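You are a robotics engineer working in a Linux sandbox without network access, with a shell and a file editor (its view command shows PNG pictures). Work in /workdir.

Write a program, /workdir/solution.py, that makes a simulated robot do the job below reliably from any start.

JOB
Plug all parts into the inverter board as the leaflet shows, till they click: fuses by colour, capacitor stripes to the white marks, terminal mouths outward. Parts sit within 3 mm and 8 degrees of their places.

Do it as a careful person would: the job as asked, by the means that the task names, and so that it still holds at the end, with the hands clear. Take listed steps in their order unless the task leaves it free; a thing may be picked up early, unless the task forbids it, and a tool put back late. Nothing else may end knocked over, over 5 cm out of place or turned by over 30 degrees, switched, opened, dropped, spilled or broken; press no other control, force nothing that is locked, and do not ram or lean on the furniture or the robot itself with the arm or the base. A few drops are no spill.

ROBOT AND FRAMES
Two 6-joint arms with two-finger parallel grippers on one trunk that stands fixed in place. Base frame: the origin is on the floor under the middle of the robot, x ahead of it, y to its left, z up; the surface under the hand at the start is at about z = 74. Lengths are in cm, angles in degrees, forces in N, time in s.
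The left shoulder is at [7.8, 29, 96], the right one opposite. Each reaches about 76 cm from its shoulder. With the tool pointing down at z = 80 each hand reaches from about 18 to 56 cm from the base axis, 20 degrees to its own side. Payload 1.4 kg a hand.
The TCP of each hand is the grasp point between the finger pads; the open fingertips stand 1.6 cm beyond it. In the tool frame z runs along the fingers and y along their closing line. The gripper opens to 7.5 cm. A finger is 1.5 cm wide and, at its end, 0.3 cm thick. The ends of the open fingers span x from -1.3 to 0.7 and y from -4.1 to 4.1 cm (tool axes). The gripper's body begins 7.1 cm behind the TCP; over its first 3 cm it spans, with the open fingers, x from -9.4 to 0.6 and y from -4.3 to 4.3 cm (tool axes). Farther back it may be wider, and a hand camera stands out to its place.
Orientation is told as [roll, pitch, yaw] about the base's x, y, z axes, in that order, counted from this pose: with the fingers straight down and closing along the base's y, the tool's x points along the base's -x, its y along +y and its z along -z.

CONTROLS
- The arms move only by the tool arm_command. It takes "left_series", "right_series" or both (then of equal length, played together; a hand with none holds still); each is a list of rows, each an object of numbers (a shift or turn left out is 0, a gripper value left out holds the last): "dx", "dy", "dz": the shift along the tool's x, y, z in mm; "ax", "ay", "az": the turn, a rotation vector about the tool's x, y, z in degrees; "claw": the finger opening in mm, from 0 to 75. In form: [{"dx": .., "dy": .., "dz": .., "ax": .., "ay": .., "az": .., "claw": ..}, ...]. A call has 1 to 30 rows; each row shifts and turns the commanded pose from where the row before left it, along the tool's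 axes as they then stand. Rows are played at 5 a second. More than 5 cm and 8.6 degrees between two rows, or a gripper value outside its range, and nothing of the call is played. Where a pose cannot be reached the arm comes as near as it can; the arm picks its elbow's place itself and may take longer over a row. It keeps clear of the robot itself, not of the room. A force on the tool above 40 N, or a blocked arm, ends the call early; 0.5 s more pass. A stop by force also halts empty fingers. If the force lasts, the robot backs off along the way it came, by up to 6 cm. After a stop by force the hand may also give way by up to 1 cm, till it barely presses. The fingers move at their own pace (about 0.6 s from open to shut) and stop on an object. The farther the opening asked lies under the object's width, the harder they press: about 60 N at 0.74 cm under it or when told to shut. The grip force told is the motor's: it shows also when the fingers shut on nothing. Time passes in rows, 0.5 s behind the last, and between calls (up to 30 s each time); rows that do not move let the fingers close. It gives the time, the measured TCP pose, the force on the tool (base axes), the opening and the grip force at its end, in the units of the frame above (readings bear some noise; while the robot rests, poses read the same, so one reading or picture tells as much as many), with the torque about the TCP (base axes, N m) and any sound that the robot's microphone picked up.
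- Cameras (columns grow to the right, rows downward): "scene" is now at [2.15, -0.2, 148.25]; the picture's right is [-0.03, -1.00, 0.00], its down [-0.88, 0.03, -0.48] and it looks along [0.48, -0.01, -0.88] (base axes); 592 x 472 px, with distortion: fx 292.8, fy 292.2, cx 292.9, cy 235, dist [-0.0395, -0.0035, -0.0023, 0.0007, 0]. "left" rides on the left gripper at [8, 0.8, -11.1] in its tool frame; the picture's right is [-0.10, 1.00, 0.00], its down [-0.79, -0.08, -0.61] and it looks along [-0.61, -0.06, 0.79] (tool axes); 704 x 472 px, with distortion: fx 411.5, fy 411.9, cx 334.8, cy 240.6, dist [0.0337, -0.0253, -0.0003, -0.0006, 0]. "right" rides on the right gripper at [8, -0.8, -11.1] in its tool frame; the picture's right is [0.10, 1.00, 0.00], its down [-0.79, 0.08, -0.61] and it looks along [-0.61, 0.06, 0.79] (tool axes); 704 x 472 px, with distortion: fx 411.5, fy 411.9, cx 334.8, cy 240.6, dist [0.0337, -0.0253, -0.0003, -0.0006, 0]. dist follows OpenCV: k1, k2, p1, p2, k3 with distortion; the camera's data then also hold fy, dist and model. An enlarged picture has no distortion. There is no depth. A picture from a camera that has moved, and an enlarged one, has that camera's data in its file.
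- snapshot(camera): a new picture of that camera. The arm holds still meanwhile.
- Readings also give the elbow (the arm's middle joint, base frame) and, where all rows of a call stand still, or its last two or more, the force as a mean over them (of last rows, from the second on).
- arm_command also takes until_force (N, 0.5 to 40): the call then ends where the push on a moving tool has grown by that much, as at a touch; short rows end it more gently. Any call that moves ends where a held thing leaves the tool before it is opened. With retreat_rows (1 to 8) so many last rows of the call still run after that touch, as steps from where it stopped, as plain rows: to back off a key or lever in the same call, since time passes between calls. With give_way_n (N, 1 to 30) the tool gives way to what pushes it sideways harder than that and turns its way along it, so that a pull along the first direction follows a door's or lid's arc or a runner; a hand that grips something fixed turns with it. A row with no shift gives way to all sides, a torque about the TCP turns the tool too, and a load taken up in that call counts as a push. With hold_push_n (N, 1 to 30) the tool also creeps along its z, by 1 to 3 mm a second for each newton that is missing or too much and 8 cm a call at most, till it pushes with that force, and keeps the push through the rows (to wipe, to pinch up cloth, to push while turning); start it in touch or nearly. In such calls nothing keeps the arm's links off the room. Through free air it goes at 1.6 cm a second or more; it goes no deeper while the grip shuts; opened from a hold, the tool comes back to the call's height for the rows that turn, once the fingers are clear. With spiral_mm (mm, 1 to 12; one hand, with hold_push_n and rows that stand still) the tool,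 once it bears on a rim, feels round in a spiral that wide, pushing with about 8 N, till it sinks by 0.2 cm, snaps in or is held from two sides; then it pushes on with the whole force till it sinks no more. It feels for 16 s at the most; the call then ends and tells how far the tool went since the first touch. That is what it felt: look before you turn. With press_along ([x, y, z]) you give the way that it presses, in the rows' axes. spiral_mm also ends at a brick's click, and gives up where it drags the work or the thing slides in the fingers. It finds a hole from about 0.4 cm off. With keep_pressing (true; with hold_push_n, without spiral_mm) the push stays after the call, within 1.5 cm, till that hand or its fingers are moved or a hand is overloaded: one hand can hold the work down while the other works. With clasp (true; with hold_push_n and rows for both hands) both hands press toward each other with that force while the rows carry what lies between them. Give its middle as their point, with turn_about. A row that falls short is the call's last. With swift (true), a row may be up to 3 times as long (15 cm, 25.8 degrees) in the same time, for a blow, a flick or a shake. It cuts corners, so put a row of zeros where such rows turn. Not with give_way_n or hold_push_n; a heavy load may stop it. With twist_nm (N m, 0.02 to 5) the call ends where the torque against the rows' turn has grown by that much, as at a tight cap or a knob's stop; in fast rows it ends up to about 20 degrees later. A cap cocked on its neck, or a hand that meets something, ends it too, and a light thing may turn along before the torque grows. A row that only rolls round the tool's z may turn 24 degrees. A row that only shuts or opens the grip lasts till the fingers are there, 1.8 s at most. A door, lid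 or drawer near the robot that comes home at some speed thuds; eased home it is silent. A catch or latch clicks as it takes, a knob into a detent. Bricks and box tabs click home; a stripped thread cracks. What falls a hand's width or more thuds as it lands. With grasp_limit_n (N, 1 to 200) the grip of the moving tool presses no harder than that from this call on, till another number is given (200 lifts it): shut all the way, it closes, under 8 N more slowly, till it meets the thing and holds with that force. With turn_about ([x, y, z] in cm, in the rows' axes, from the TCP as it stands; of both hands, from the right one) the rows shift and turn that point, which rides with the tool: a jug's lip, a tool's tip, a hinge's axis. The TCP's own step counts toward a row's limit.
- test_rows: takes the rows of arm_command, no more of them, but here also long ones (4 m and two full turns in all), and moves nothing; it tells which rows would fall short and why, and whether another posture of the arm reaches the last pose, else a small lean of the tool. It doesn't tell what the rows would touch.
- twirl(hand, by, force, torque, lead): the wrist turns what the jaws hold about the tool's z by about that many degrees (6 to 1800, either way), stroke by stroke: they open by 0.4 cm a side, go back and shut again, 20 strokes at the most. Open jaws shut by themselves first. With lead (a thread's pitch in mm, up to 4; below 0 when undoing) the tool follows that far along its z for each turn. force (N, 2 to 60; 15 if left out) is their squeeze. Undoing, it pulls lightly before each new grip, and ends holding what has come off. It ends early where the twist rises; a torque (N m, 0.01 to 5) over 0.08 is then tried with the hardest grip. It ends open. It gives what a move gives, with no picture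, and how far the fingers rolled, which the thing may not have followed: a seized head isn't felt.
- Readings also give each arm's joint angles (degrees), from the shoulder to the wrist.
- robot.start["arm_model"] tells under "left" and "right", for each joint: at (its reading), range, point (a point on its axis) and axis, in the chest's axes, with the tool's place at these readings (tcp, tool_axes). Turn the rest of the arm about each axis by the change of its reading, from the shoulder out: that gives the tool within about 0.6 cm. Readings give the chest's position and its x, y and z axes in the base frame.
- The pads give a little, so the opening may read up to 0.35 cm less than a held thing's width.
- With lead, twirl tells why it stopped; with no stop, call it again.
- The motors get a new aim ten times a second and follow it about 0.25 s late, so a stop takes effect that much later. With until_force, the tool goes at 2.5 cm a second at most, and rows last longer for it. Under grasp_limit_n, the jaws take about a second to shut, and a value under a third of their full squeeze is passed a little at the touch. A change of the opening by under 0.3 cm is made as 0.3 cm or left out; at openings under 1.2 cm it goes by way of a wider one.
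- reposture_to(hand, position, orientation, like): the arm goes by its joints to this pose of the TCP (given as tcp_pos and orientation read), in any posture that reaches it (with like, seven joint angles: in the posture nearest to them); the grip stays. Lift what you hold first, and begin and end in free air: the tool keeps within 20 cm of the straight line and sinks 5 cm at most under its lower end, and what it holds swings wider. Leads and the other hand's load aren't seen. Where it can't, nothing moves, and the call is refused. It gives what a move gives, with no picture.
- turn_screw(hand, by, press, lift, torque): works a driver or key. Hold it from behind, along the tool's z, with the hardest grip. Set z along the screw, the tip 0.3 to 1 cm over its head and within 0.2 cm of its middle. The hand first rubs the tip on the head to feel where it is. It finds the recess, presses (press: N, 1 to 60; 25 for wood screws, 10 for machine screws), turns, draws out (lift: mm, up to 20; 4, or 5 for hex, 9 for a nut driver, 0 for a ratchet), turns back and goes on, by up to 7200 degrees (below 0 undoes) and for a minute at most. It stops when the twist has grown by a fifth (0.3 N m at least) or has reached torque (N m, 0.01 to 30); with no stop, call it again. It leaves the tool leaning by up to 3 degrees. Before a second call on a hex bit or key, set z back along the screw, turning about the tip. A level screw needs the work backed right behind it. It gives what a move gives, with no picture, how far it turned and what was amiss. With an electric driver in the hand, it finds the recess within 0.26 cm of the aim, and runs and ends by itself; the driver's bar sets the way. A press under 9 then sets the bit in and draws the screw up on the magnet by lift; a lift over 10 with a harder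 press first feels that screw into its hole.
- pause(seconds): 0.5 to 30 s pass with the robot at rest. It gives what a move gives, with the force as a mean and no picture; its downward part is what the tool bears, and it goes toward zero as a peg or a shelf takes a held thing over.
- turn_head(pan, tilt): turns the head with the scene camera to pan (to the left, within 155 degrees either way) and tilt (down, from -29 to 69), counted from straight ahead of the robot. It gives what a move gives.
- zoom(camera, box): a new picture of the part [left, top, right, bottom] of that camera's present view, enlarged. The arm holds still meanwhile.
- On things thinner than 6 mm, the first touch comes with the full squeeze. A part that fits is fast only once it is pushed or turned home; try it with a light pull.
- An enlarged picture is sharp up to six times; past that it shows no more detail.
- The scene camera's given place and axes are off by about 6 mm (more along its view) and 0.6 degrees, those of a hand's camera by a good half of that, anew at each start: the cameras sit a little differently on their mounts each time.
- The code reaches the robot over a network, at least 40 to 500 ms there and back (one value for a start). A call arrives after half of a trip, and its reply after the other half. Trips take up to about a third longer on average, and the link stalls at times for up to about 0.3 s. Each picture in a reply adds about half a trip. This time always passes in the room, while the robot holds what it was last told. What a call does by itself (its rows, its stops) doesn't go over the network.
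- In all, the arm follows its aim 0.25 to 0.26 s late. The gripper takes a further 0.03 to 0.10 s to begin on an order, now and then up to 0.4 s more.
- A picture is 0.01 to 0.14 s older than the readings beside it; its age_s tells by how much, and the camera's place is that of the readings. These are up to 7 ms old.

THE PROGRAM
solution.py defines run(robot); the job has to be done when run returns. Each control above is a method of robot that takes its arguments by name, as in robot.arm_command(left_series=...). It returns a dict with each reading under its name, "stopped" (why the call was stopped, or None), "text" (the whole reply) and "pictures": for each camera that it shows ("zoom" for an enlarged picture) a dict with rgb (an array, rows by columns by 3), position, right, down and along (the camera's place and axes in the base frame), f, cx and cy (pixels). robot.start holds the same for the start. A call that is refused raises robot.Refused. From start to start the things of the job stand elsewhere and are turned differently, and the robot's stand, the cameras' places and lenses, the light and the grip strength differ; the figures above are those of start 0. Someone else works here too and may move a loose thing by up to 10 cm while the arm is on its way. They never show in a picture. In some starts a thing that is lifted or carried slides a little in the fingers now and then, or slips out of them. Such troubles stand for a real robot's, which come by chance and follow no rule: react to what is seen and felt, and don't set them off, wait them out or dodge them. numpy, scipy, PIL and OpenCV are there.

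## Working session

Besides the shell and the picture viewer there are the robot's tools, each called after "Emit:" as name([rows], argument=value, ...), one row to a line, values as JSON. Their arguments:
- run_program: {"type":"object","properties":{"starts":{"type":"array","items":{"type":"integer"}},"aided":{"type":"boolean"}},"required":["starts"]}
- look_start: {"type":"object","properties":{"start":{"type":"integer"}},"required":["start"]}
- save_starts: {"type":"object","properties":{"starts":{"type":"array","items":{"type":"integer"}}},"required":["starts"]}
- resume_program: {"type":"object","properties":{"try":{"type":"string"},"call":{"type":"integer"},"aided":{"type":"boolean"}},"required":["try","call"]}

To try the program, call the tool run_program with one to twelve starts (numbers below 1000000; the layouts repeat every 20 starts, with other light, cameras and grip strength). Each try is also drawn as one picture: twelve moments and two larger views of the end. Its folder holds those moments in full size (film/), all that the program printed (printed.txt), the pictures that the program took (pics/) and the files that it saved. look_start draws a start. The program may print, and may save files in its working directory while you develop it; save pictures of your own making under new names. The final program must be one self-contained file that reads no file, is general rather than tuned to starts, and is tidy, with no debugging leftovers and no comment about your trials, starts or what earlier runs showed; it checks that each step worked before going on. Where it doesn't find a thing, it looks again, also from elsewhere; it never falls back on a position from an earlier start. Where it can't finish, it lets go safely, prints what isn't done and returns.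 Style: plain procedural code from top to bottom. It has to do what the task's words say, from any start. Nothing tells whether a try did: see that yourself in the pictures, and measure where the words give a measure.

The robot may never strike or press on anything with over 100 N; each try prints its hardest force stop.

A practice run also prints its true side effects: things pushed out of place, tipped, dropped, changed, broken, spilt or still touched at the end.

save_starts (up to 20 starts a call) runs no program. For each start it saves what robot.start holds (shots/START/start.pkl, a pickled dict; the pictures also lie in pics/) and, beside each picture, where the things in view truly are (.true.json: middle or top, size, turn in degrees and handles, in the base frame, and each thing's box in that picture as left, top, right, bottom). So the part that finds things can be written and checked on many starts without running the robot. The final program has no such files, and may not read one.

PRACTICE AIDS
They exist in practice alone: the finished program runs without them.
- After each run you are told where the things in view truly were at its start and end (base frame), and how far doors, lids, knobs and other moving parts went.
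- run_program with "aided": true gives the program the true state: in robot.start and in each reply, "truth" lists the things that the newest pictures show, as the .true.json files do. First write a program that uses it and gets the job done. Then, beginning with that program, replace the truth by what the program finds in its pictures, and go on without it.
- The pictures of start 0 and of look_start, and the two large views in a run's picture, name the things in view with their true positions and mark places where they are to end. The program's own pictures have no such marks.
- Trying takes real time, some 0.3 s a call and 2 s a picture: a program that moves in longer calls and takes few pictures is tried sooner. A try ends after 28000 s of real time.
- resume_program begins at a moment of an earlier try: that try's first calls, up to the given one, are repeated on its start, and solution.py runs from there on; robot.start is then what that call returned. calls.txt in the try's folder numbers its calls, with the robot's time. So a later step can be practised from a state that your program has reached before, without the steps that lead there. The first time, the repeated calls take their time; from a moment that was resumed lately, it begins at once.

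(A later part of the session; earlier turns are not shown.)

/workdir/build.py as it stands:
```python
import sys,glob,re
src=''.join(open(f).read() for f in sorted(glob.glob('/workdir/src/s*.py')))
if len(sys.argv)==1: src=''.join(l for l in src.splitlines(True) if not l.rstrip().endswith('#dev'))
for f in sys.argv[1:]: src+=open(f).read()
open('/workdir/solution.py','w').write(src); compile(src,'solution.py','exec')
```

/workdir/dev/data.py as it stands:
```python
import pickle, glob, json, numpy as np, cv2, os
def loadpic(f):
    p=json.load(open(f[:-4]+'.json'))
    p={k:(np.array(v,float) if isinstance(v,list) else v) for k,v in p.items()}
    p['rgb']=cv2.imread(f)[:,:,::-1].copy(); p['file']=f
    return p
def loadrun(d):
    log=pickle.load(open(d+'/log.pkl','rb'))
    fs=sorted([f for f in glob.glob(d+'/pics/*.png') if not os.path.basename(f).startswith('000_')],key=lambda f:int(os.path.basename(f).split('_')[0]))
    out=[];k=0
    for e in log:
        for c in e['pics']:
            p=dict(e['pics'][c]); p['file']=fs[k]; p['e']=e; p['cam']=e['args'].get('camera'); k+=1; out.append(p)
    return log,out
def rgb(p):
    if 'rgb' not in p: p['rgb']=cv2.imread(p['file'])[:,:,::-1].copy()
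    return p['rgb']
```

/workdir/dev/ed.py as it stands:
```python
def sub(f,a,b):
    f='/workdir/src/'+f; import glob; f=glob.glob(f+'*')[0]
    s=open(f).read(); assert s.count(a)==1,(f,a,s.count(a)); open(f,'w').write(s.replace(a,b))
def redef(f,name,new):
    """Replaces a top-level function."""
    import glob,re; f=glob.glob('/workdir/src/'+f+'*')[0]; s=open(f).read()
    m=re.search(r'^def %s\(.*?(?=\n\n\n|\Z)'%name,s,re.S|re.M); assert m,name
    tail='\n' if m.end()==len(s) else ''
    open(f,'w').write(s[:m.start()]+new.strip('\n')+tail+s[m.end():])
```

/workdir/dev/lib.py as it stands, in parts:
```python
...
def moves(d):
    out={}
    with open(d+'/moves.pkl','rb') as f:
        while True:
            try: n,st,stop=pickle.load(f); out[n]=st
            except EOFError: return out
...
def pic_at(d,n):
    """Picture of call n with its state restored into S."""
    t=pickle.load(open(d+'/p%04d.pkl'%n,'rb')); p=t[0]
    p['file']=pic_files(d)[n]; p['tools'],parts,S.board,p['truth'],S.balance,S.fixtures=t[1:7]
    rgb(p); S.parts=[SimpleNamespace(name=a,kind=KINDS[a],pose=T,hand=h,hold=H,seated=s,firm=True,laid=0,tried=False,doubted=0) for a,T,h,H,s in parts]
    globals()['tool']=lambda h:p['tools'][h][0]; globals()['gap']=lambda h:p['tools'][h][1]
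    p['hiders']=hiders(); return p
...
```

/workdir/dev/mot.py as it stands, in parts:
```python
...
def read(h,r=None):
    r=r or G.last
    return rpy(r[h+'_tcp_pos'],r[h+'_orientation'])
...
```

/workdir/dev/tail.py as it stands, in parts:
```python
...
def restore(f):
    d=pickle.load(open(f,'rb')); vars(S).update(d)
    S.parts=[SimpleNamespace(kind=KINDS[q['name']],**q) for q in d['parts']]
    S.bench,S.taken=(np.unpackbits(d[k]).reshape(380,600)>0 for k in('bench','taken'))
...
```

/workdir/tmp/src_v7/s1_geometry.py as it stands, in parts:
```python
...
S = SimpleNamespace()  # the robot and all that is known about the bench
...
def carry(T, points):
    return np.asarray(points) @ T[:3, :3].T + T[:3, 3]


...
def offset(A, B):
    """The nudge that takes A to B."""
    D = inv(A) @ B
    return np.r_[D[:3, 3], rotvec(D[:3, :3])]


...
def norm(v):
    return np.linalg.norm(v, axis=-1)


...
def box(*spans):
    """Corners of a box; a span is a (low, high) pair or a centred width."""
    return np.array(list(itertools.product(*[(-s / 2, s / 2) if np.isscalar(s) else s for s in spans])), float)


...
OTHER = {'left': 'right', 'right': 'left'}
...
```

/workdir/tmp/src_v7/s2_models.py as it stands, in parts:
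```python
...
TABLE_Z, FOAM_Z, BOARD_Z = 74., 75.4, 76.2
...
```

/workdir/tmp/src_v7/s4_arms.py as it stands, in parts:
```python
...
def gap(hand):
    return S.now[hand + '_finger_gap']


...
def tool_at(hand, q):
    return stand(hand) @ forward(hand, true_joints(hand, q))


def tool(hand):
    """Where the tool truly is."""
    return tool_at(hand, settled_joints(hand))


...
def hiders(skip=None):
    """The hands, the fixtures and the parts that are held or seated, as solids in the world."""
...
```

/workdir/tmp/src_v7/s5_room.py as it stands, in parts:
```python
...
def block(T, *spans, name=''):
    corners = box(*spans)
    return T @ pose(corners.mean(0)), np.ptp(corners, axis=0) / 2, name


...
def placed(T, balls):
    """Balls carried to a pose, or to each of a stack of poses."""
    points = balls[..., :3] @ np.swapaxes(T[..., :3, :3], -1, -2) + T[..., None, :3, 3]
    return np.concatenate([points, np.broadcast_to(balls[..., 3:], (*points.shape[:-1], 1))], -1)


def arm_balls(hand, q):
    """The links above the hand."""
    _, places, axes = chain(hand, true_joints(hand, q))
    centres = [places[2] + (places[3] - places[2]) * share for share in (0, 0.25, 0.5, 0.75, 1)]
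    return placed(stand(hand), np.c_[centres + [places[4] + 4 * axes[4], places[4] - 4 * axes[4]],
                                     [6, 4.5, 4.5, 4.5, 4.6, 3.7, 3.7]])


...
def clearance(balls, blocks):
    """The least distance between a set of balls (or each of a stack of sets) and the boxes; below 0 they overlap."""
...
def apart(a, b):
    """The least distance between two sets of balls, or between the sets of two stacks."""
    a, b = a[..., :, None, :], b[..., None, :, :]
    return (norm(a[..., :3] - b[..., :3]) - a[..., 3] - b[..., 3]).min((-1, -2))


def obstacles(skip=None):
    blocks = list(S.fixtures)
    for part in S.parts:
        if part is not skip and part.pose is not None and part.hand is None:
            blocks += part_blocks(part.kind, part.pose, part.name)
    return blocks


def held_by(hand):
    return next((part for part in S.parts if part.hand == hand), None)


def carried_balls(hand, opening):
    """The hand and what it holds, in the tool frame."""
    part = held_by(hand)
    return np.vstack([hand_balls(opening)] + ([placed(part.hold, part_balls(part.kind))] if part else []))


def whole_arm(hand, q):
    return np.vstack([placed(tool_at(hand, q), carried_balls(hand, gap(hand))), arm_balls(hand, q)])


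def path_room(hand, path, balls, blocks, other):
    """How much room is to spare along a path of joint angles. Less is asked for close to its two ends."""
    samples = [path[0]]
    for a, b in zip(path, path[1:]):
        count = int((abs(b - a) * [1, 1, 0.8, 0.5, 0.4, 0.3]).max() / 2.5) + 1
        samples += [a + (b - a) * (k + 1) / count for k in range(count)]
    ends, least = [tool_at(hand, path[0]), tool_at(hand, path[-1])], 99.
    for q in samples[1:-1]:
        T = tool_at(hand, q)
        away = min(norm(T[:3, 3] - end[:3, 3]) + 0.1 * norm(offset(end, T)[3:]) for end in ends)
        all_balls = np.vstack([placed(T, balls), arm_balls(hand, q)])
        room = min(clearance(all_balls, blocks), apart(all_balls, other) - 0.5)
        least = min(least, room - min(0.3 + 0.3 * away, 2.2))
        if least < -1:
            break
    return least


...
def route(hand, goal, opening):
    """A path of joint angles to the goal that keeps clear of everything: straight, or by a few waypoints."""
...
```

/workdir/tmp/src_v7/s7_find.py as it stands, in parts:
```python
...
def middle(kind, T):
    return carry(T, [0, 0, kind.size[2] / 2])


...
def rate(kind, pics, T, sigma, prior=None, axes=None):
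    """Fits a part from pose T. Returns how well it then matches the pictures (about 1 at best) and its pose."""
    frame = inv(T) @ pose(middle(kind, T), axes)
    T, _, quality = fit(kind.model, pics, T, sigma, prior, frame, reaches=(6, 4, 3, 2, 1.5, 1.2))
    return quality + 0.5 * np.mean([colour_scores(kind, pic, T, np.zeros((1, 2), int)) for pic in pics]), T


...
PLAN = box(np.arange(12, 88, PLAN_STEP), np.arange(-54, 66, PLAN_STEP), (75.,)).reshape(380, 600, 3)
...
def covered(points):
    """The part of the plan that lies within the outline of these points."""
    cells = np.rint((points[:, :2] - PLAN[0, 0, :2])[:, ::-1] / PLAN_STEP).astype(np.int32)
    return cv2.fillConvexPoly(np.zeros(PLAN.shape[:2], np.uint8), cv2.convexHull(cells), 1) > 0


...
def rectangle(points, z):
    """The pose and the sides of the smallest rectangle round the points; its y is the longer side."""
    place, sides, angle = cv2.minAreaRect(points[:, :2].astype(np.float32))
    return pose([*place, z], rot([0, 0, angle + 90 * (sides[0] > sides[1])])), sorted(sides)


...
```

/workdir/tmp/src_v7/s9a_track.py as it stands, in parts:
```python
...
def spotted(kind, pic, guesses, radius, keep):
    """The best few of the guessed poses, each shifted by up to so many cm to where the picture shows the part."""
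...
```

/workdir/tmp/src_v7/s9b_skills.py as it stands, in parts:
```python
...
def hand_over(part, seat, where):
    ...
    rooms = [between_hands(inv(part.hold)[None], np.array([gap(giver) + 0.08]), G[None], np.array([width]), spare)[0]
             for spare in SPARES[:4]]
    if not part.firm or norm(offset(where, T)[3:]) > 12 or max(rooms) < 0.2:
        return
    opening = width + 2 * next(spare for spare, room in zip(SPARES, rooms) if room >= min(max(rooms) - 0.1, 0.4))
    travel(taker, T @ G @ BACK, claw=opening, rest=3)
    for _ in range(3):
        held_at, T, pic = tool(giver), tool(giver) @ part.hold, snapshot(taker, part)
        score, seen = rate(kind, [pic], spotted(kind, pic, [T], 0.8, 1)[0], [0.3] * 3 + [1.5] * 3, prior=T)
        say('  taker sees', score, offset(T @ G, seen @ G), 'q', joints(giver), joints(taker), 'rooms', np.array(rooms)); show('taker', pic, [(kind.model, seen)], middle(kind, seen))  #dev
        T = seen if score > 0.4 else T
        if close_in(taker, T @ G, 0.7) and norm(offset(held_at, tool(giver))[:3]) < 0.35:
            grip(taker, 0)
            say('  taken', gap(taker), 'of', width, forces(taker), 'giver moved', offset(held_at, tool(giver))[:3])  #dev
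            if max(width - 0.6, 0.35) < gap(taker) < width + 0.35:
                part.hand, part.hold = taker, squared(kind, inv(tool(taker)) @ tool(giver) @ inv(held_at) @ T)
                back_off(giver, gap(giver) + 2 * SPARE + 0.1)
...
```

View /workdir/tmp/m.png

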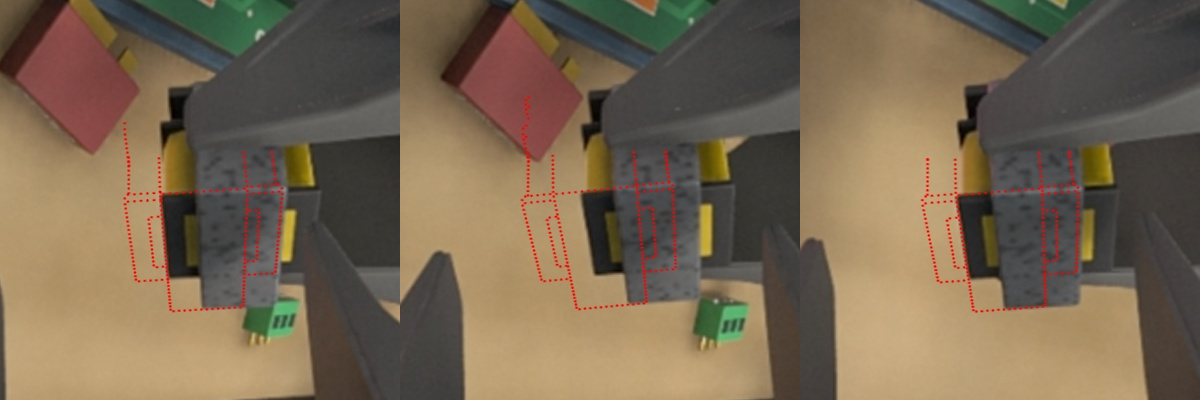

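```bash
cd /workdir; sed -n 135,239p src/s7_find.py; grep -n "def spotted" -A22 src/s*.py | cut -d- -f3- | head -30
```

```text
# ---------------------------------------------------------------- surveying the bench
# The plan is a view from above, with x along its rows and y along its columns.

PLAN_STEP = 0.2
PLAN = box(np.arange(12, 88, PLAN_STEP), np.arange(-54, 66, PLAN_STEP), (75.,)).reshape(380, 600, 3)


def plan_of(pics, layer):
    """One layer of each picture, laid together on the plan; not a number where no picture reaches."""
    plan = np.full(PLAN.shape[:2], np.nan, np.float32)
    for pic in pics:
        likeness(pic)
        seen = in_frame(pic, PLAN, 6) & ((PLAN - pic['pose'][:3, 3]) @ pic['pose'][:3, 2] > 5)
        plan[seen] = cv2.remap(layer(pic), pixel(pic, PLAN).astype(np.float32), None, cv2.INTER_LINEAR)[seen]
    return plan


def shaped(mask, operation, size):
    brush = cv2.getStructuringElement(cv2.MORPH_ELLIPSE, (int(size / PLAN_STEP) | 1,) * 2)
    return cv2.morphologyEx(mask.astype(np.uint8), operation, brush) > 0


def patches(mask, least):
    """The plan's points of each patch of at least so many square cm, the largest first."""
    _, labels, stats, _ = cv2.connectedComponentsWithStats(mask.astype(np.uint8))
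    return [PLAN[labels == k] for k in np.argsort(-stats[:, 4]) if k and stats[k, 4] * PLAN_STEP ** 2 > least]


def covered(points):
    """The part of the plan that lies within the outline of these points."""
    cells = np.rint((points[:, :2] - PLAN[0, 0, :2])[:, ::-1] / PLAN_STEP).astype(np.int32)
    return cv2.fillConvexPoly(np.zeros(PLAN.shape[:2], np.uint8), cv2.convexHull(cells), 1) > 0


def shadow(solid, margin=0.):
    """The part of the plan that a box covers, seen from the scene camera."""
    T, half, _ = solid
    rays = carry(T, box(*(2 * (half + [margin, margin, 0])))) - S.lens['scene']['pose'][:3, 3]
    return covered(S.lens['scene']['pose'][:3, 3] + rays * (PLAN[0, 0, 2] - S.lens['scene']['pose'][2, 3]) / rays[:, 2:])


def rectangle(points, z):
    """The pose and the sides of the smallest rectangle round the points; its y is the longer side."""
    place, sides, angle = cv2.minAreaRect(points[:, :2].astype(np.float32))
    return pose([*place, z], rot([0, 0, angle + 90 * (sides[0] > sides[1])])), sorted(sides)


def map_fixtures(pics):
    """Makes obstacles of the bench, the robot's stand, the board, the holders, the leaflet and other large things."""
    occupied = plan_of(pics, lambda pic: pic['bare']) < 0.5
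    foam = plan_of(pics, lambda pic: pic['like'][1]) > 0.5
    S.fixtures = [block(np.eye(4), (0, 200), 400, (0, TABLE_Z), name='bench'), S.stand,
                  block(S.board, 30.4, 17.8, (-2.2, -0.9), name='base'),
                  block(S.board, 27, 16, (-2.2, 0), name='board')]
    S.fixtures += [block(S.board @ pose([x, 0, 0]), 1.5, 14, (-1, 0.3), name='clamp') for x in (-13.95, 13.95)]
    S.fixtures += [block(S.board @ pose([x, y, 0]), *SOCKETS[name.split()[-1]], (0, z), name='socket')
                   for name, (x, y, z) in itertools.chain(*STEPS) if z]
    for points in patches(shaped(foam, cv2.MORPH_CLOSE, 2), 150):
        T = fit(FOAM, pics, rectangle(points, FOAM_Z)[0], [1, 1, 0.02, 0.1, 0.1, 3], reaches=(6, 5, 4, 3, 2, 1.5))[0]
        S.fixtures.append(block(T, 12.4, 28, (-1.4, 0), name='holder'))
    lit = plan_of([S.lens['scene']], lambda pic: pic['bare'] * pic['rgb'][..., 0]) * S.balance['scene'][0] > 125
    T, sides = rectangle(np.vstack(patches(shaped(lit, cv2.MORPH_OPEN, 0.6), 120)), TABLE_Z)
    S.bench = covered(carry(T, box(*sides, (0,))))
    S.taken = shadow(S.fixtures[2], 0.15) | shadow(S.fixtures[3])
    large = shaped(shaped(S.bench & occupied & ~S.taken, cv2.MORPH_CLOSE, 0.6), cv2.MORPH_OPEN, 5.2)
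    for points in patches(large, 38):
        outline = cv2.convexHull(points[:, :2].astype(np.float32))[:, 0]
        if outline[:, 0].min() > S.board[0, 3] + 10 and abs(outline[:, 1].mean() - S.board[1, 3]) < 25:
            add_leaflet(outline)
            S.taken |= shaped(covered(points), cv2.MORPH_DILATE, 1)
            continue
        for band in np.array_split(points, int(np.ptp(points[:, 0]) / 12) + 1):
            T, sides = rectangle(band, TABLE_Z)
            S.fixtures.append(block(T, *sides, (0, 2.4), name='thing'))
            S.taken |= shaped(covered(band), cv2.MORPH_DILATE, 1)


def add_leaflet(outline):
    """The leaflet stands on that edge of its patch which faces the robot."""
    ends = np.roll(outline, 1, 0)
    k = ((norm(ends - outline)) * ((outline + ends)[:, 0] / 2 < outline[:, 0].min() + 8)).argmax()
    along = unit(ends[k] - outline[k]) * np.sign(ends[k, 1] - outline[k, 1])
    foot = pose([*outline[k], TABLE_Z], np.c_[[along[1], -along[0], 0], [*along, 0], [0, 0, 1]])
    x, y, _ = carry(inv(foot), np.c_[outline, outline[:, 0]]).T
    S.fixtures.append(block(foot @ pose([0.8, 0, 0]) @ turn(y=10), (0, 14), (y[x < 4].min(), y[x < 4].max()), (0, 29),
                            name='leaflet'))


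def spots(pics):
    """Points of the plan where something small lies: neither wood nor foam, or a change on the board."""
    thing = plan_of(pics, lambda pic: np.maximum(1 - pic['bare'], norm(edge_field(pic, 0.5)).reshape(pic['bare'].shape)))
    thing *= S.bench & ~S.taken & ~(shadow(S.stand, 0.5) if pics[0]['camera'] == 'scene' else S.taken)
    strength = cv2.GaussianBlur(np.nan_to_num(thing), (0, 0), 0.8 / PLAN_STEP)
    peaks = (strength > 0.45) & (strength == cv2.dilate(strength, np.ones((11, 11))))
    return PLAN[peaks][np.argsort(-strength[peaks])]


def likely_kinds(pic, point):
    """The names of the kinds whose colours show round a point."""
    patch = point + box(*[np.linspace(-1.5, 1.5, 15)] * 2, (0,))
    u, v = np.rint(pixel(pic, patch[in_frame(pic, patch)])).astype(int).T
    shares = likeness(pic)[:, v, u].sum(1) / len(patch)
    return [name for name, kind in KINDS.items() if shares[COLOURS.index(kind.colour)] > 0.045]
src/s9a_track.py:160:def spotted(kind, pic, guesses, radius, keep):
    """The best few of the guessed poses, each shifted by up to so many cm to where the picture shows the part."""
    scale = pic['f'] / norm(pic['pose'][:3, 3] - middle(kind, guesses[0]))
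    step = max(2, round(0.12 * scale))
    shifts, found = shift_grid(radius * scale, step), []
    for T in guesses:
        scores = colour_scores(kind, pic, T, shifts) + edge_scores(kind.model, pic, T, shifts, step / 2)
        found.append((scores.max(), swung(pic, T, shifts[scores.argmax()])))
    return [T for _, T in sorted(found, key=lambda f: -f[0])[:keep]]


def check_grip(part):
    if gap(part.hand) < 0.35:
        part.hand = part.pose = None
        raise Trouble('the %s has slipped out' % part.name)


def look_held(part, pics=None):
    """Finds how a part lies in the fingers: as it was believed to, unless it has clearly slid or is turned."""
    check_grip(part)
    kind, A, known = part.kind, tool(part.hand), squared(part.kind, part.hold)
    fresh_view = pics is None or len(pics) > 1
    pics = [dict(pic, hiders=hiders(part), held=True) for pic in pics or [snapshot(part.hand)]]
```

```bash
cd /workdir; export OMP_NUM_THREADS=1; cat > tmp/d2.py <<'E'
exec(open('/workdir/dev/lib.py').read())
import re,time
rows=[]
for d in sys.argv[1:]:
    for l in open(d+'/out.txt'):
        m=re.match(r'\[(\d+) .*taker sees (\S+)',l)
        if m and float(m[2])<0.62:
            n=int(m[1])
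            try: p=pic_at(d,n)
            except KeyError: continue
            part=[q for q in S.parts if q.hand][0]; p['hiders']=hiders(part); T=tool(part.hand)@part.hold; kind=part.kind; out=[]
            for r in (0.8,1.8):
                t=time.time(); s,seen=rate(kind,[p],spotted(kind,p,[T],r,1)[0],[0.3]*3+[1.5]*3,prior=T); 
                F=tool(p['camera'])
                out.append('%.2f %s %.1fs'%(s,F[:3,:3].T@(middle(kind,seen)-middle(kind,T)),time.time()-t))
            print(d[5:],n,part.name,m[2],*out)
E
python3 tmp/d2.py runs/03[1-4]_* runs/042_* 2>&1 | cut -c1-150
```

```text
031_start1 270 heat sink 0.58 0.58 [-0.01 -0.07 -0.01] 0.3s 0.58 [-0.01 -0.07 -0.01] 0.1s
031_start1 300 driver 0.60 0.60 [-0.08 -0.02  0.14] 0.2s 0.60 [-0.08 -0.02  0.14] 0.0s
031_start13 87 choke 0.54 0.54 [-0.12  0.12 -0.02] 0.1s 0.54 [-0.12  0.12 -0.02] 0.0s
031_start13 256 heat sink 0.50 0.50 [0.01 0.02 0.13] 0.2s 0.50 [0.01 0.02 0.13] 0.1s
031_start13 511 terminal 0.60 0.60 [-0.07  0.15  0.03] 0.2s 0.60 [-0.07  0.15  0.03] 0.0s
031_start3 81 choke 0.50 0.50 [-0.02  0.   -0.05] 0.2s 0.50 [-0.02  0.   -0.05] 0.0s
032_start11 77 choke 0.29 0.29 [-0.06  0.07 -0.02] 0.2s 0.29 [-0.06  0.07 -0.02] 0.0s
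032_start12 297 driver 0.57 0.57 [-0.08 -0.15 -0.01] 0.2s 0.57 [-0.08 -0.15 -0.01] 0.0s
032_start18 76 choke 0.60 0.60 [ 0.   -0.09 -0.  ] 0.2s 0.60 [ 0.   -0.09 -0.  ] 0.0s
033_start15 78 choke 0.53 0.53 [-0.04  0.03 -0.06] 0.2s 0.53 [-0.04  0.03 -0.06] 0.0s
033_start25 88 choke 0.61 0.61 [-0.07  0.19 -0.  ] 0.2s 0.61 [-0.07  0.19 -0.  ] 0.0s
033_start28 455 driver 0.45 0.45 [-0.22  0.09 -0.2 ] 0.2s 0.45 [-0.22  0.09 -0.2 ] 0.0s
033_start29 101 choke 0.59 0.59 [-0.09  0.03 -0.07] 0.1s 0.59 [-0.09  0.03 -0.07] 0.0s
033_start29 221 capacitor 0.54 0.54 [-0.39 -0.06 -0.33] 0.2s 0.54 [-0.39 -0.06 -0.33] 0.0s
034_start26 214 capacitor 0.45 0.45 [-0.08  0.21 -0.19] 0.2s 0.45 [-0.08  0.21 -0.19] 0.0s
034_start30 114 choke 0.54 0.54 [-0.06 -0.04  0.01] 0.1s 0.54 [-0.06 -0.04  0.01] 0.0s
034_start33 120 choke 0.59 0.59 [-0.12  0.09 -0.05] 0.2s 0.59 [-0.12  0.09 -0.05] 0.0s
034_start33 319 heat sink 0.44 0.44 [ 0.43 -0.13  0.19] 0.2s 0.44 [ 0.43 -0.13  0.19] 0.1s
034_start33 351 heat sink 0.60 0.60 [ 0.09 -0.1  -0.1 ] 0.2s 0.60 [ 0.09 -0.1  -0.1 ] 0.1s
034_start33 391 driver 0.61 0.61 [ 0.16  0.12 -0.01] 0.2s 0.61 [ 0.16  0.12 -0.01] 0.0s
034_start34 401 driver 0.45 0.45 [-0.1   0.25 -0.21] 0.2s 0.45 [-0.1   0.25 -0.21] 0.0s
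042_start41 83 choke 0.61 0.61 [-0.11  0.1  -0.09] 0.1s 0.61 [-0.11  0.1  -0.09] 0.0s
042_start41 240 heat sink 0.50 0.50 [ 0.06 -0.03  0.03] 0.2s 0.50 [ 0.06 -0.03  0.03] 0.1s
042_start46 154 transformer 0.35 0.35 [-0.13  0.57 -0.05] 0.2s 0.92 [-0.06  1.27 -0.2 ] 0.0s
042_start46 161 transformer 0.20 0.20 [-0.11  0.44 -0.06] 0.2s 0.89 [-0.07  1.63 -0.15] 0.1s
042_start46 168 transformer 0.18 0.18 [-0.1   0.35 -0.02] 0.1s 0.89 [-0.06  1.6  -0.11] 0.0s
042_start46 193 transformer 0.41 0.41 [-0.16  0.6  -0.16] 0.1s 0.82 [-0.17  1.27 -0.18] 0.0s
```

```bash
cd /workdir; export OMP_NUM_THREADS=1; python3 - <<'E'
import sys; sys.path.insert(0,'/workdir/dev')
from ed import *
sub('s9b',"spotted(kind, pic, [T], 0.8, 1)[0], [0.3] * 3 + [1.5] * 3, prior=T)","spotted(kind, pic, [T], 2, 1)[0], [0.3] * 3 + [1.5] * 3, prior=T)")
sub('s7',"""    S.bench = covered(carry(T, box(*sides, (0,))))
""","""    S.bench, S.top = covered(carry(T, box(*sides, (0,)))), block(T, *sides, (0,))
""")
redef('s5','path_room','''def over_bench(T):
    """How surely a part that slipped out at this pose would stay on the bench: the higher it is, the farther it bounces."""
    place = carry(inv(S.top[0]), T[:3, 3])
    return (S.top[1] - abs(place))[:2].min() - 0.8 * place[2]


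def path_room(hand, path, balls, blocks, other):
    """How much room is to spare along a path of joint angles. Less is asked for close to its two ends.

    A held part should also stay low and well within the bench's edges.
    """
    samples = [path[0]]
    for a, b in zip(path, path[1:]):
        count = int((abs(b - a) * [1, 1, 0.8, 0.5, 0.4, 0.3]).max() / 2.5) + 1
        samples += [a + (b - a) * (k + 1) / count for k in range(count)]
    ends, least = [tool_at(hand, path[0]), tool_at(hand, path[-1])], 99.
    sure = min(5, *map(over_bench, ends)) - 2 if held_by(hand) else -np.inf
    for q in samples[1:-1]:
        T = tool_at(hand, q)
        away = min(norm(T[:3, 3] - end[:3, 3]) + 0.1 * norm(offset(end, T)[3:]) for end in ends)
        all_balls = np.vstack([placed(T, balls), arm_balls(hand, q)])
        room = min(clearance(all_balls, blocks), apart(all_balls, other) - 0.5)
        least = min(least, room - min(0.3 + 0.3 * away, 2.2), 0.3 * np.tanh((over_bench(T) - sure) / 8))
        if least < -1:
            break
    return least
''')
E
sed -n 1,60p src/s6_setup.py | grep -n "S\.\|def " | head -30
cat > tmp/d3.py <<'E'
exec(open('/workdir/dev/lib.py').read())
import time
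allowed=lambda *a:True
_ob=over_bench
def worst(hand,path):
    qs=np.vstack([np.linspace(a,b,20) for a,b in zip(path,path[1:])]); Ts=[tool_at(hand,q) for q in qs]
    return min(map(_ob,Ts)),max(T[2,3] for T in Ts)-74
for d in sys.argv[1:]:
    M=moves(d)
    for f in sorted(glob.glob(d+'/c0*.pkl')):
        restore(f); n=int(f[-8:-4]); part=next((p for p in S.parts if p.hand),None)
        if not part: continue
        P=PLAN[S.bench]; T,sides=rectangle(P,TABLE_Z); S.top=block(T,*sides,(0,))
        h=part.hand; k0=max(k for k in M if k<=n)
        ks=[k for k in sorted(M) if k>n and abs(M[k][h][0]-M[k0][h][0]).max()>5]
        if not ks: continue
        k1=ks[0]
        while k1+1 in M and abs(M[k1+1][h][0]-M[k1][h][0]).max()>8: k1+=1
        goal=M[k1][h][1] if n==139 and '36' in d else M[k1][h][0]
        cur={h:M[k0][h],OTHER[h]:M[k1][OTHER[h]]}
        joints=lambda hand:cur[hand][0]; gap=lambda hand:cur[hand][2]
        out=[]
        for mode in (0,1):
            over_bench=_ob if mode else (lambda T:99.); S.random=np.random.default_rng(1); t=time.time()
            try: p=route(h,goal,gap(h)); out.append((len(p),*worst(h,[joints(h)]+p),path_room(h,[joints(h)]+p,carried_balls(h,gap(h)),obstacles(),whole_arm(OTHER[h],joints(OTHER[h]))),time.time()-t))
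            except Trouble: out.append((0,0,0,0,time.time()-t))
        ends=min(_ob(tool_at(h,q)) for q in (joints(h),goal))
        if out[0][:3]!=out[1][:3] or out[1][3]<0 or out[1][1]<0: print(d[5:],n,part.name,'ends %.1f'%ends,*['n%d safe %.1f high %.0f room %.2f %.1fs |'%o for o in out])
E
python3 tmp/d3.py runs/042_* 2>&1 | cut -c1-170
```

```text
5:def begin(robot):
6:    S.robot, S.now = robot, robot.start
7:    S.correction = {hand: CORRECTION_MEAN.copy() for hand in HANDS}
8:    S.mount = {hand: inv(read_tool(hand)) @ given_pose(robot.start['pictures'][hand]) for hand in HANDS}
9:    S.aim = {hand: joints(hand) for hand in HANDS}
10:    S.way = {hand: np.zeros(6) for hand in HANDS}
11:    S.lag = {hand: np.array([[0.4, 1.1, 0.8, 0.55, 0.7, 0.55], [0.4, 1.5, 1.1, 0.6, 0.7, 0.55]]) for hand in HANDS}
12:    S.trail = {hand: np.zeros(6) for hand in HANDS}
13:    S.adrift = {hand: True for hand in HANDS}
14:    S.sightings = {hand: [] for hand in HANDS}
15:    S.finger_sightings = {hand: [] for hand in HANDS}
16:    S.lens = {hand: dict(robot.start['pictures'][hand]) for hand in HANDS}
17:    S.scene_fix, S.balance, S.random = np.eye(4), {}, np.random.default_rng(0)
18:    S.stand = block(np.eye(4), *STAND, name='stand')
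19:    S.fixtures = [UNKNOWN, S.stand]
20:    S.parts = [SimpleNamespace(name=name, kind=KINDS[name], pose=None, hand=None, hold=None, firm=False, seated=False,
22:    S.misses, S.refuted, S.clicked, S.popped = [], [], False, False
25:def find_board():
37:            S.board = pose([T[0, 3], T[1, 3], BOARD_Z], rot([0, 0, np.degrees(np.arctan2(T[1, 0], T[0, 0]))]))
38:            S.scene_fix = S.board @ inv(T) @ S.scene_fix
44:def find_stand():
48:    T, _, quality = fit(edge, [dict(S.lens['scene'], hiders=[])], np.eye(4), [1, 0.01, 0.01, 0.01, 0.01, 1],
52:        S.stand = block(T, *STAND, name='stand')
55:def sight_board(pic, q):
60:    guesses = [camera @ turn(z=a) @ inv(camera) @ S.board for a in range(-9, 10, 3)]
042_start36 139 transformer ends 2.3 n3 safe -6.8 high 13 room 0.30 1.0s | n2 safe 1.2 high 12 room 0.04 2.0s |
042_start36 412 capacitor ends 8.4 n3 safe 2.8 high 20 room 0.30 0.9s | n2 safe 8.4 high 19 room 0.04 1.0s |
042_start36 433 heat sink ends -0.1 n2 safe -0.1 high 9 room 0.30 0.2s | n2 safe -0.1 high 9 room 0.12 0.2s |
042_start36 510 relay ends 8.4 n3 safe 2.8 high 19 room 0.30 1.1s | n2 safe 8.4 high 17 room 0.20 1.1s |
042_start36 629 green fuse ends -43.9 n2 safe -43.9 high 26 room 0.30 0.6s | n2 safe -43.9 high 26 room 0.08 0.5s |
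042_start36 687 yellow fuse ends -43.8 n2 safe -43.8 high 26 room 0.30 0.5s | n2 safe -43.8 high 26 room 0.08 0.7s |
042_start37 111 choke ends 6.3 n2 safe 0.7 high 14 room 0.15 1.1s | n3 safe 3.1 high 13 room -0.05 12.8s |
042_start37 145 transformer ends -33.6 n2 safe -33.6 high 26 room 0.30 1.0s | n2 safe -33.6 high 26 room 0.08 1.0s |
042_start37 251 heat sink ends 4.5 n3 safe -13.3 high 20 room 0.30 2.9s | n2 safe 4.5 high 14 room 0.11 2.9s |
042_start37 281 heat sink ends 6.6 n3 safe 1.0 high 19 room 0.30 1.0s | n3 safe 6.6 high 24 room 0.15 2.1s |
042_start37 330 driver ends -21.8 n2 safe -21.8 high 26 room 0.30 0.7s | n2 safe -21.8 high 26 room 0.12 0.7s |
042_start37 666 terminal ends -0.2 n1 safe -0.2 high 9 room 0.30 0.1s | n1 safe -0.2 high 9 room 0.13 0.1s |
042_start37 724 terminal ends 6.2 n3 safe 0.6 high 20 room 0.30 0.5s | n2 safe 6.2 high 18 room 0.12 0.6s |
042_start41 110 transformer ends 5.5 n3 safe -0.0 high 18 room 0.25 0.5s | n3 safe 5.5 high 12 room 0.09 0.9s |
042_start41 124 transformer ends 7.1 n3 safe 1.4 high 18 room 0.30 0.6s | n3 safe 7.1 high 22 room 0.17 1.5s |
042_start41 216 capacitor ends 6.1 n3 safe 0.5 high 19 room 0.30 0.8s | n3 safe 6.1 high 22 room 0.16 2.2s |
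042_start43 112 transformer ends 5.9 n3 safe -17.7 high 18 room 0.18 1.3s | n3 safe -0.8 high 16 room -0.15 5.8s |
042_start43 258 heat sink ends 7.6 n3 safe 2.1 high 19 room 0.30 0.5s | n2 safe 7.6 high 17 room 0.17 1.1s |
042_start43 273 heat sink ends 8.2 n3 safe 2.6 high 18 room 0.30 0.7s | n3 safe 7.1 high 16 room 0.05 0.8s |
042_start43 380 relay ends 5.4 n3 safe 2.2 high 16 room 0.30 0.6s | n2 safe 5.4 high 18 room 0.11 0.9s |
042_start43 452 orange fuse ends -38.3 n2 safe -38.3 high 26 room 0.30 0.4s | n2 safe -38.3 high 26 room 0.08 0.4s |
042_start46 112 choke ends 5.5 n3 safe 2.3 high 12 room 0.25 0.9s | n3 safe 2.3 high 12 room -0.03 15.0s |
042_start46 272 capacitor ends 2.7 n3 safe -0.9 high 16 room 0.30 0.8s | n2 safe 2.7 high 12 room 0.12 1.0s |
042_start46 286 capacitor ends 1.4 n3 safe -7.3 high 24 room 0.30 0.6s | n3 safe -0.4 high 19 room 0.01 1.2s |
042_start46 298 capacitor ends -28.2 n2 safe -28.4 high 26 room 0.30 0.3s | n2 safe -28.4 high 26 room 0.06 0.3s |
042_start46 330 heat sink ends 8.4 n3 safe 2.8 high 13 room 0.30 0.4s | n2 safe 8.4 high 16 room 0.19 0.5s |
042_start46 466 relay ends 9.7 n3 safe 1.5 high 12 room 0.30 0.8s | n3 safe 7.0 high 13 room 0.14 2.2s |
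042_start46 492 relay ends 0.1 n3 safe -5.5 high 19 room 0.30 0.6s | n2 safe 0.1 high 21 room 0.12 0.9s |
042_start46 655 terminal ends 7.8 n3 safe -1.0 high 23 room 0.30 0.9s | n3 safe 5.3 high 23 room 0.08 1.6s |
042_start47 94 choke ends 1.3 n3 safe -1.8 high 15 room 0.30 0.5s | n2 safe 1.3 high 11 room 0.09 0.7s |
042_start47 117 choke ends 6.2 n3 safe -22.3 high 39 room -0.53 9.9s | n3 safe -22.3 high 39 room -0.53 9.5s |
042_start47 153 transformer ends 1.7 n3 safe -1.6 high 17 room 0.25 0.6s | n2 safe 1.7 high 19 room 0.10 1.2s |
042_start47 224 capacitor ends 1.0 n3 safe -0.7 high 16 room 0.30 0.5s | n3 safe -0.7 high 16 room 0.01 0.6s |
042_start47 259 capacitor ends -7.6 n2 safe -7.6 high 17 room 0.18 0.2s | n2 safe -7.6 high 17 room 0.15 0.2s |
042_start47 273 capacitor ends -10.2 n2 safe -10.2 high 17 room 0.30 0.3s | n2 safe -10.2 high 17 room 0.10 0.2s |
042_start47 315 heat sink ends 4.4 n3 safe -4.4 high 16 room 0.30 0.3s | n3 safe -4.4 high 16 room -0.21 3.5s |
042_start47 329 heat sink ends 3.1 n2 safe 0.4 high 11 room 0.26 0.2s | n3 safe 3.1 high 13 room 0.01 2.4s |
042_start47 342 heat sink ends 0.1 n3 safe -3.2 high 18 room 0.30 0.7s | n2 safe 0.1 high 15 room 0.12 0.9s |
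042_start47 383 driver ends 3.2 n3 safe 0.0 high 16 room 0.30 0.8s | n2 safe 3.2 high 12 room 0.12 1.0s |
042_start47 424 relay ends -35.4 n1 safe -35.4 high 26 room 0.30 0.3s | n1 safe -35.4 high 26 room 0.08 0.3s |
042_start47 449 relay ends 3.8 n3 safe -1.8 high 14 room 0.30 0.8s | n3 safe 3.8 high 14 room 0.08 1.4s |
042_start47 474 relay ends 1.3 n3 safe -2.0 high 17 room 0.30 0.9s | n2 safe 1.3 high 21 room 0.09 1.1s |
042_start47 506 orange fuse ends 12.5 n3 safe -2.8 high 14 room 0.04 2.0s | n2 safe 1.2 high 24 room -0.07 5.0s |
```

```bash
cd /workdir; f() { awk -v a=$2 -v b=$3 '{n=substr($1,2)+0; if(n>=a&&n<=b) print}' runs/$1/out.txt | grep -v " held \|every row\|found \|moved \|steered\|half way\|close_in\|ABOVE" | cut -c1-130; }; f 042_start37 292 465 | head -60
```

```text
[292 585s] ===== heat sink True took 111 real 970
[292 585s] FETCH driver right cost 3.55 at [32 -17 75] lean 0.40 w 4.40
[294 589s]   examine driver 1.02 [0.05 -.12 .12 -1.23 -.55 -1.48]
[297 596s]   gripped 4.32 of 4.40
[299 598s] OPTIONS driver right direct 12.10 handover 3.20 limit 12.10
[306 613s]   taker sees 0.96 [-.01 .11 .17 -1.00 1.20 -.81] q [38 36 84 60 60 -85] [35 5.98 158 -41 57 -96] rooms [0.47 .47 .60 .6
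[315 629s] OPTIONS driver left direct 0.68 handover None limit 12.10
[326 649s]  LAND place [0.02 -.04 .65 -1.55 -.54 .28] pin 0.73 F=[-4  5  8]
[328 651s]  PRESS 12 place [0.17 -.19 .76 -1.25 -.48 .14] F=[ 1 -2 16] False
[330 655s] OPTIONS driver left direct 0.59 handover None limit 12.10
[331 656s]   side views 26 [0.84 .85 .85]
[332 656s]   text: right hand would fall short: row 21, 22, 23, 24 (row 21: the arm would meet the robot's body; short by 0.5 cm a
[332 656s]   guard says no right 3.86
[333 656s]   text: right hand would fall short: row 22, 23, 24 (row 22: the arm would meet the robot's body; short by 1.1 cm and 3
[333 656s]   guard says no right 3.85
[334 656s]   text: right hand would fall short: row 23, 24 (row 23: the arm would meet the robot's body; short by 1.6 cm and 4.0 d
[334 656s]   guard says no right 3.83
[335 656s]   text: right hand would fall short: row 12 (row 12: the arm would meet the robot's body; short by 2.4 cm and 6.0 degre
[335 656s]   guard says no right 4.25
[336 656s]   text: right hand would fall short: row 16, 17, 18, 19, 20, 21, 22, 23, 24 (row 16: the arm would meet the robot's bod
[336 656s]   guard says no right 4.25
[337 656s]   text: right hand would fall short: row 22, 23, 24 (row 22: the arm would meet the robot's body; short by 0.6 cm and 1
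[337 656s]   guard says no right 3.88
[338 656s]   text: right hand would fall short: row 15, 16, 17, 18, 19, 20, 21, 22, 23, 24 (row 15: the arm would meet the robot's
[338 656s]   guard says no right 4.76
[339 656s]   text: right hand would fall short: row 23, 24 (row 23: the arm would meet the robot's body; short by 1.6 cm and 3.0 d
[339 656s]   guard says no right 3.96
[340 656s]   text: right hand would fall short: row 19, 20, 21, 22, 23, 24 (row 19: the arm would meet the robot's body; short by 
[340 656s]   guard says no right 5.18
[341 656s]   text: right hand would fall short: row 23, 24 (row 23: the arm would meet the robot's body; short by 1.1 cm and 2.0 d
[341 656s]   guard says no right 3.87
[342 656s]   text: right hand would fall short: row 22, 23, 24 (row 22: the arm would meet the robot's body; short by 1.0 cm and 0
[342 656s]   guard says no right 5.12
[343 656s]   text: right hand would fall short: row 22, 23, 24 (row 22: the arm would meet the robot's body; short by 1.2 cm and 2
[343 656s]   guard says no right 3.11
[344 656s]   text: right hand would fall short: row 21, 22, 23, 24 (row 21: the arm would meet the robot's body; short by 0.7 cm a
[344 656s]   guard says no right 0.43
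[345 656s]   text: right hand would fall short: row 20, 21, 22, 23, 24 (row 20: the arm would meet the robot's body; short by 0.6 
[345 656s]   guard says no right 2.24
[346 656s]   text: right hand would fall short: row 15, 16, 17 (row 15: the arm would meet the robot's body; short by 1.9 cm and 5
[346 656s]   guard says no right 3.33
[347 656s]   text: right hand would fall short: row 22, 23, 24 (row 22: the arm would meet the robot's body; short by 0.8 cm and 2
[347 656s]   guard says no right 2.98
[348 656s]   text: right hand would fall short: row 22, 23, 24 (row 22: the arm would meet the robot's body; short by 1.4 cm and 3
[348 656s]   guard says no right 4.34
[349 656s]   text: right hand would fall short: row 21, 22, 23, 24 (row 21: the arm would meet the robot's body; short by 0.7 cm a
[349 656s]   guard says no right 4.61
[350 656s]   text: right hand would fall short: row 21, 22, 23, 24 (row 21: the arm would meet the robot's body; short by 1.0 cm a
[350 656s]   guard says no right 3.19
[351 656s]   text: right hand would fall short: row 16, 18, 19, 20, 21, 22, 23, 24 (row 16: the arm would meet the robot's body; s
[351 656s]   guard says no right 4.12
[352 656s]   text: right hand would fall short: row 15, 16, 23 (row 15: the arm would meet the robot's body; short by 1.4 cm and 3
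[352 656s]   guard says no right 4.41
[353 656s]   text: right hand would fall short: row 22, 23, 24 (row 22: the arm would meet the robot's body; short by 0.4 cm and 1
[353 656s]   guard says no right 3.53
[354 656s]   text: right hand would fall short: row 21, 22, 23, 24 (row 21: the arm would meet the robot's body; short by 1.1 cm a
[354 656s]   guard says no right 5.41
[355 656s]   text: right hand would fall short: row 22, 23, 24 (row 22: the arm would meet the robot's body; short by 0.7 cm and 3
[355 656s]   guard says no right 4.33
[356 656s]   text: right hand would fall short: row 13, 14, 15, 16 (row 13: the arm would meet the robot's body; short by 0.7 cm a
```

```bash
cd /workdir; f() { awk -v a=$2 -v b=$3 '{n=substr($1,2)+0; if(n>=a&&n<=b) print}' runs/$1/out.txt | grep -v " held \|every row\|found \|moved \|steered\|half way\|close_in\|ABOVE" | cut -c1-130; }; f 042_start41 427 590 | head -60
```

```text
[427 984s] ===== green fuse True took 71 real 1436
[427 984s] FETCH yellow fuse left cost 8.32 at [35 38 74] lean 3.16 w 2.90
[430 998s]   examine yellow fuse 1.13 [0.01 .01 .12 .76 -.38 -.14]
[433 1005s]   gripped 2.79 of 2.90
[435 1007s] OPTIONS yellow fuse left direct 12.16 handover 7.74 limit 12.16
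[440 1022s]   taker sees 0.92 [-.10 -.07 -.01 -.28 .00 .53] q [27 48 75 65 57 53] [50 -1.97 160 -39 83 -90] rooms [0.46 .49 .50 .5
[448 1038s] OPTIONS yellow fuse right direct 4.30 handover None limit 12.16
[454 1052s]  LAND place [-.07 -.14 .93 -.64 .10 .29] pin 1.10 F=[-6 -8  7]
[456 1054s]  PRESS 12 place [-.15 -.15 1.07 -.40 .28 .25] F=[ 1  0 15] False
[458 1058s] OPTIONS yellow fuse right direct 3.95 handover None limit 12.16
[459 1060s]   side views 70 [0.81 .83 .85]
[460 1060s]   text: left hand would fall short: row 23, 24 (row 23: the arm would meet the robot's body; short by 1.2 cm and 2.0 d
[460 1060s]   guard says no left 3.73
[461 1060s]   text: left hand would fall short: row 23, 24 (row 23: the arm would meet the robot's body; short by 0.9 cm and 2.0 d
[461 1060s]   guard says no left 3.82
[462 1060s]   text: left hand would fall short: row 24 (row 24: the arm would meet the robot's body; short by 2.4 cm and 4.0 degre
[462 1060s]   guard says no left 3.80
[463 1060s]   text: left hand would fall short: row 12 (row 12: the arm would meet the robot's body; short by 1.2 cm and 2.0 degre
[463 1060s]   guard says no left 3.59
[464 1060s]   text: left hand would fall short: row 16, 17, 18, 20 (row 16: the arm would meet the robot's body; short by 0.8 cm a
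[464 1060s]   guard says no left 3.52
[465 1060s]   text: left hand would fall short: row 23, 24 (row 23: the arm would meet the robot's body; short by 0.7 cm and 1.0 d
[465 1060s]   guard says no left 3.90
[466 1060s]   text: left hand would fall short: row 18, 19, 20, 22, 23, 24 (row 18: the arm would meet the robot's body; short by 
[466 1060s]   guard says no left 3.03
[467 1060s]   text: left hand would fall short: row 23, 24 (row 23: the arm would meet the robot's body; short by 0.3 cm and 0.0 d
[467 1060s]   guard says no left 3.63
[468 1060s]   text: left hand would fall short: row 21, 22, 23, 24 (row 21: the arm would meet the robot's body; short by 0.5 cm a
[468 1060s]   guard says no left 2.75
[469 1060s]   text: left hand would fall short: row 24 (row 24: the arm would meet the robot's body; short by 2.0 cm and 3.0 degre
[469 1060s]   guard says no left 3.17
[470 1060s]   text: left hand would fall short: row 22, 23, 24 (row 22: the arm would meet the robot's body; short by 0.4 cm and 0
[470 1060s]   guard says no left 2.36
[471 1060s]   text: left hand would fall short: row 24 (row 24: the arm would meet the robot's body; short by 1.6 cm and 2.0 degre
[471 1060s]   guard says no left 3.36
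[472 1060s]   text: left hand would fall short: row 24 (row 24: the arm would meet the robot's body; short by 1.0 cm and 1.0 degre
[472 1060s]   guard says no left 2.30
[473 1060s]   text: left hand would fall short: row 22, 23, 24 (row 22: the arm would meet the robot's body; short by 0.4 cm and 1
[473 1060s]   guard says no left 3.37
[474 1060s]   text: left hand would fall short: row 24 (row 24: the arm would meet the robot's body; short by 0.6 cm and 2.0 degre
[474 1060s]   guard says no left 3.14
[475 1060s]   text: left hand would fall short: row 21, 22, 23, 24 (row 21: the arm would meet the robot's body; short by 0.9 cm a
[475 1060s]   guard says no left 2.46
[476 1060s]   text: left hand would fall short: row 21, 22, 23, 24 (row 21: the arm would meet the robot's body; short by 0.3 cm a
[476 1060s]   guard says no left 3.41
[477 1060s]   text: left hand would fall short: row 23, 24 (row 23: the arm would meet the robot's body; short by 0.5 cm and 0.0 d
[477 1060s]   guard says no left 3.04
[478 1060s]   text: left hand would fall short: row 23, 24 (row 23: the arm would meet the robot's body; short by 1.2 cm and 2.0 d
[478 1060s]   guard says no left 3.69
[479 1060s]   text: left hand would fall short: row 24 (row 24: the arm would meet the robot's body; short by 0.5 cm and 3.0 degre
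[479 1060s]   guard says no left 2.61
[480 1060s]   text: left hand would fall short: row 23, 24 (row 23: the arm would meet the robot's body; short by 0.4 cm and 1.0 d
[480 1060s]   guard says no left 1.21
[481 1060s]   text: left hand would fall short: row 23, 24 (row 23: the arm would meet the robot's body; short by 1.2 cm and 2.0 d
[481 1060s]   guard says no left 3.91
[482 1060s]   text: left hand would fall short: row 24 (row 24: the arm would meet the robot's body; short by 0.6 cm and 2.0 degre
[482 1060s]   guard says no left 1.67
[483 1060s]   text: left hand would fall short: row 24 (row 24: the arm would meet the robot's body; short by 1.5 cm and 2.0 degre
[483 1060s]   guard says no left 3.66
[484 1060s]   text: left hand would fall short: row 24 (row 24: the arm would meet the robot's body; short by 1.0 cm and 2.0 degre
```

```bash
cd /workdir; python3 build.py dev/tail.py dev/f1.py; cp -r src tmp/src_v8; cat dev/f1.py | head -40; cat dev/sum.sh
```

```text
class Enough(Exception): pass
_run=run
def run(robot):
    t0=time.time(); _fill=fill; _recover=recover; _check=checkpoint; fails=[]; st={}
    def counted():
        _recover(); st['n']+=1
    def check():
        _check()
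        if st['n']>=5 or S.now['clock']>st['t']+520: raise Enough
    def limited(name,target):
        if len(fails)>2 or S.now['clock']>3200 or any(t is target for t in fails): return
        st.update(n=0,t=S.now['clock'])
        with suppress(Enough): _fill(name,target)
        say('=====',name,filled(target),'took %.0f'%(S.now['clock']-st['t']),'real %.0f'%(time.time()-t0))
        if not filled(target): fails.append(target)
    globals().update(fill=limited,recover=counted,checkpoint=check)
    try: _run(robot)
    except Exception: say(traceback.format_exc())
#!/bin/bash
# one line per try: part:seconds/landings(troubles)
for d in "$@"; do python3 - $d <<'P'
import sys,re
out=[];n=a=0;ex=''
for l in open(sys.argv[1]+'/out.txt'):
    if ' LAND ' in l: n+=1
    elif ' ABOVE ' in l: a+=1
    elif 'lay at' in l: ex+='P'
    elif ' taken ' in l and 'NOT' not in l: ex+='H'
    elif 'NOT taken' in l: ex+='h'
    elif 'TROUBLE' in l: ex+='!%s'%re.match(r'\[(\d+)',l)[1]+' '
    elif '=====' in l:
        m=re.search(r'\[(\d+).*===== (.*) (True|False) took (\d+)',l); out.append('%s@%s:%ss %d/%d %s%s'%(m[2][:4],m[1],m[4],n,a,ex.strip(),' FAIL'*(m[3]=='False'))); n=a=0; ex=''
print(sys.argv[1][5:],' | '.join(out))
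P
done
```

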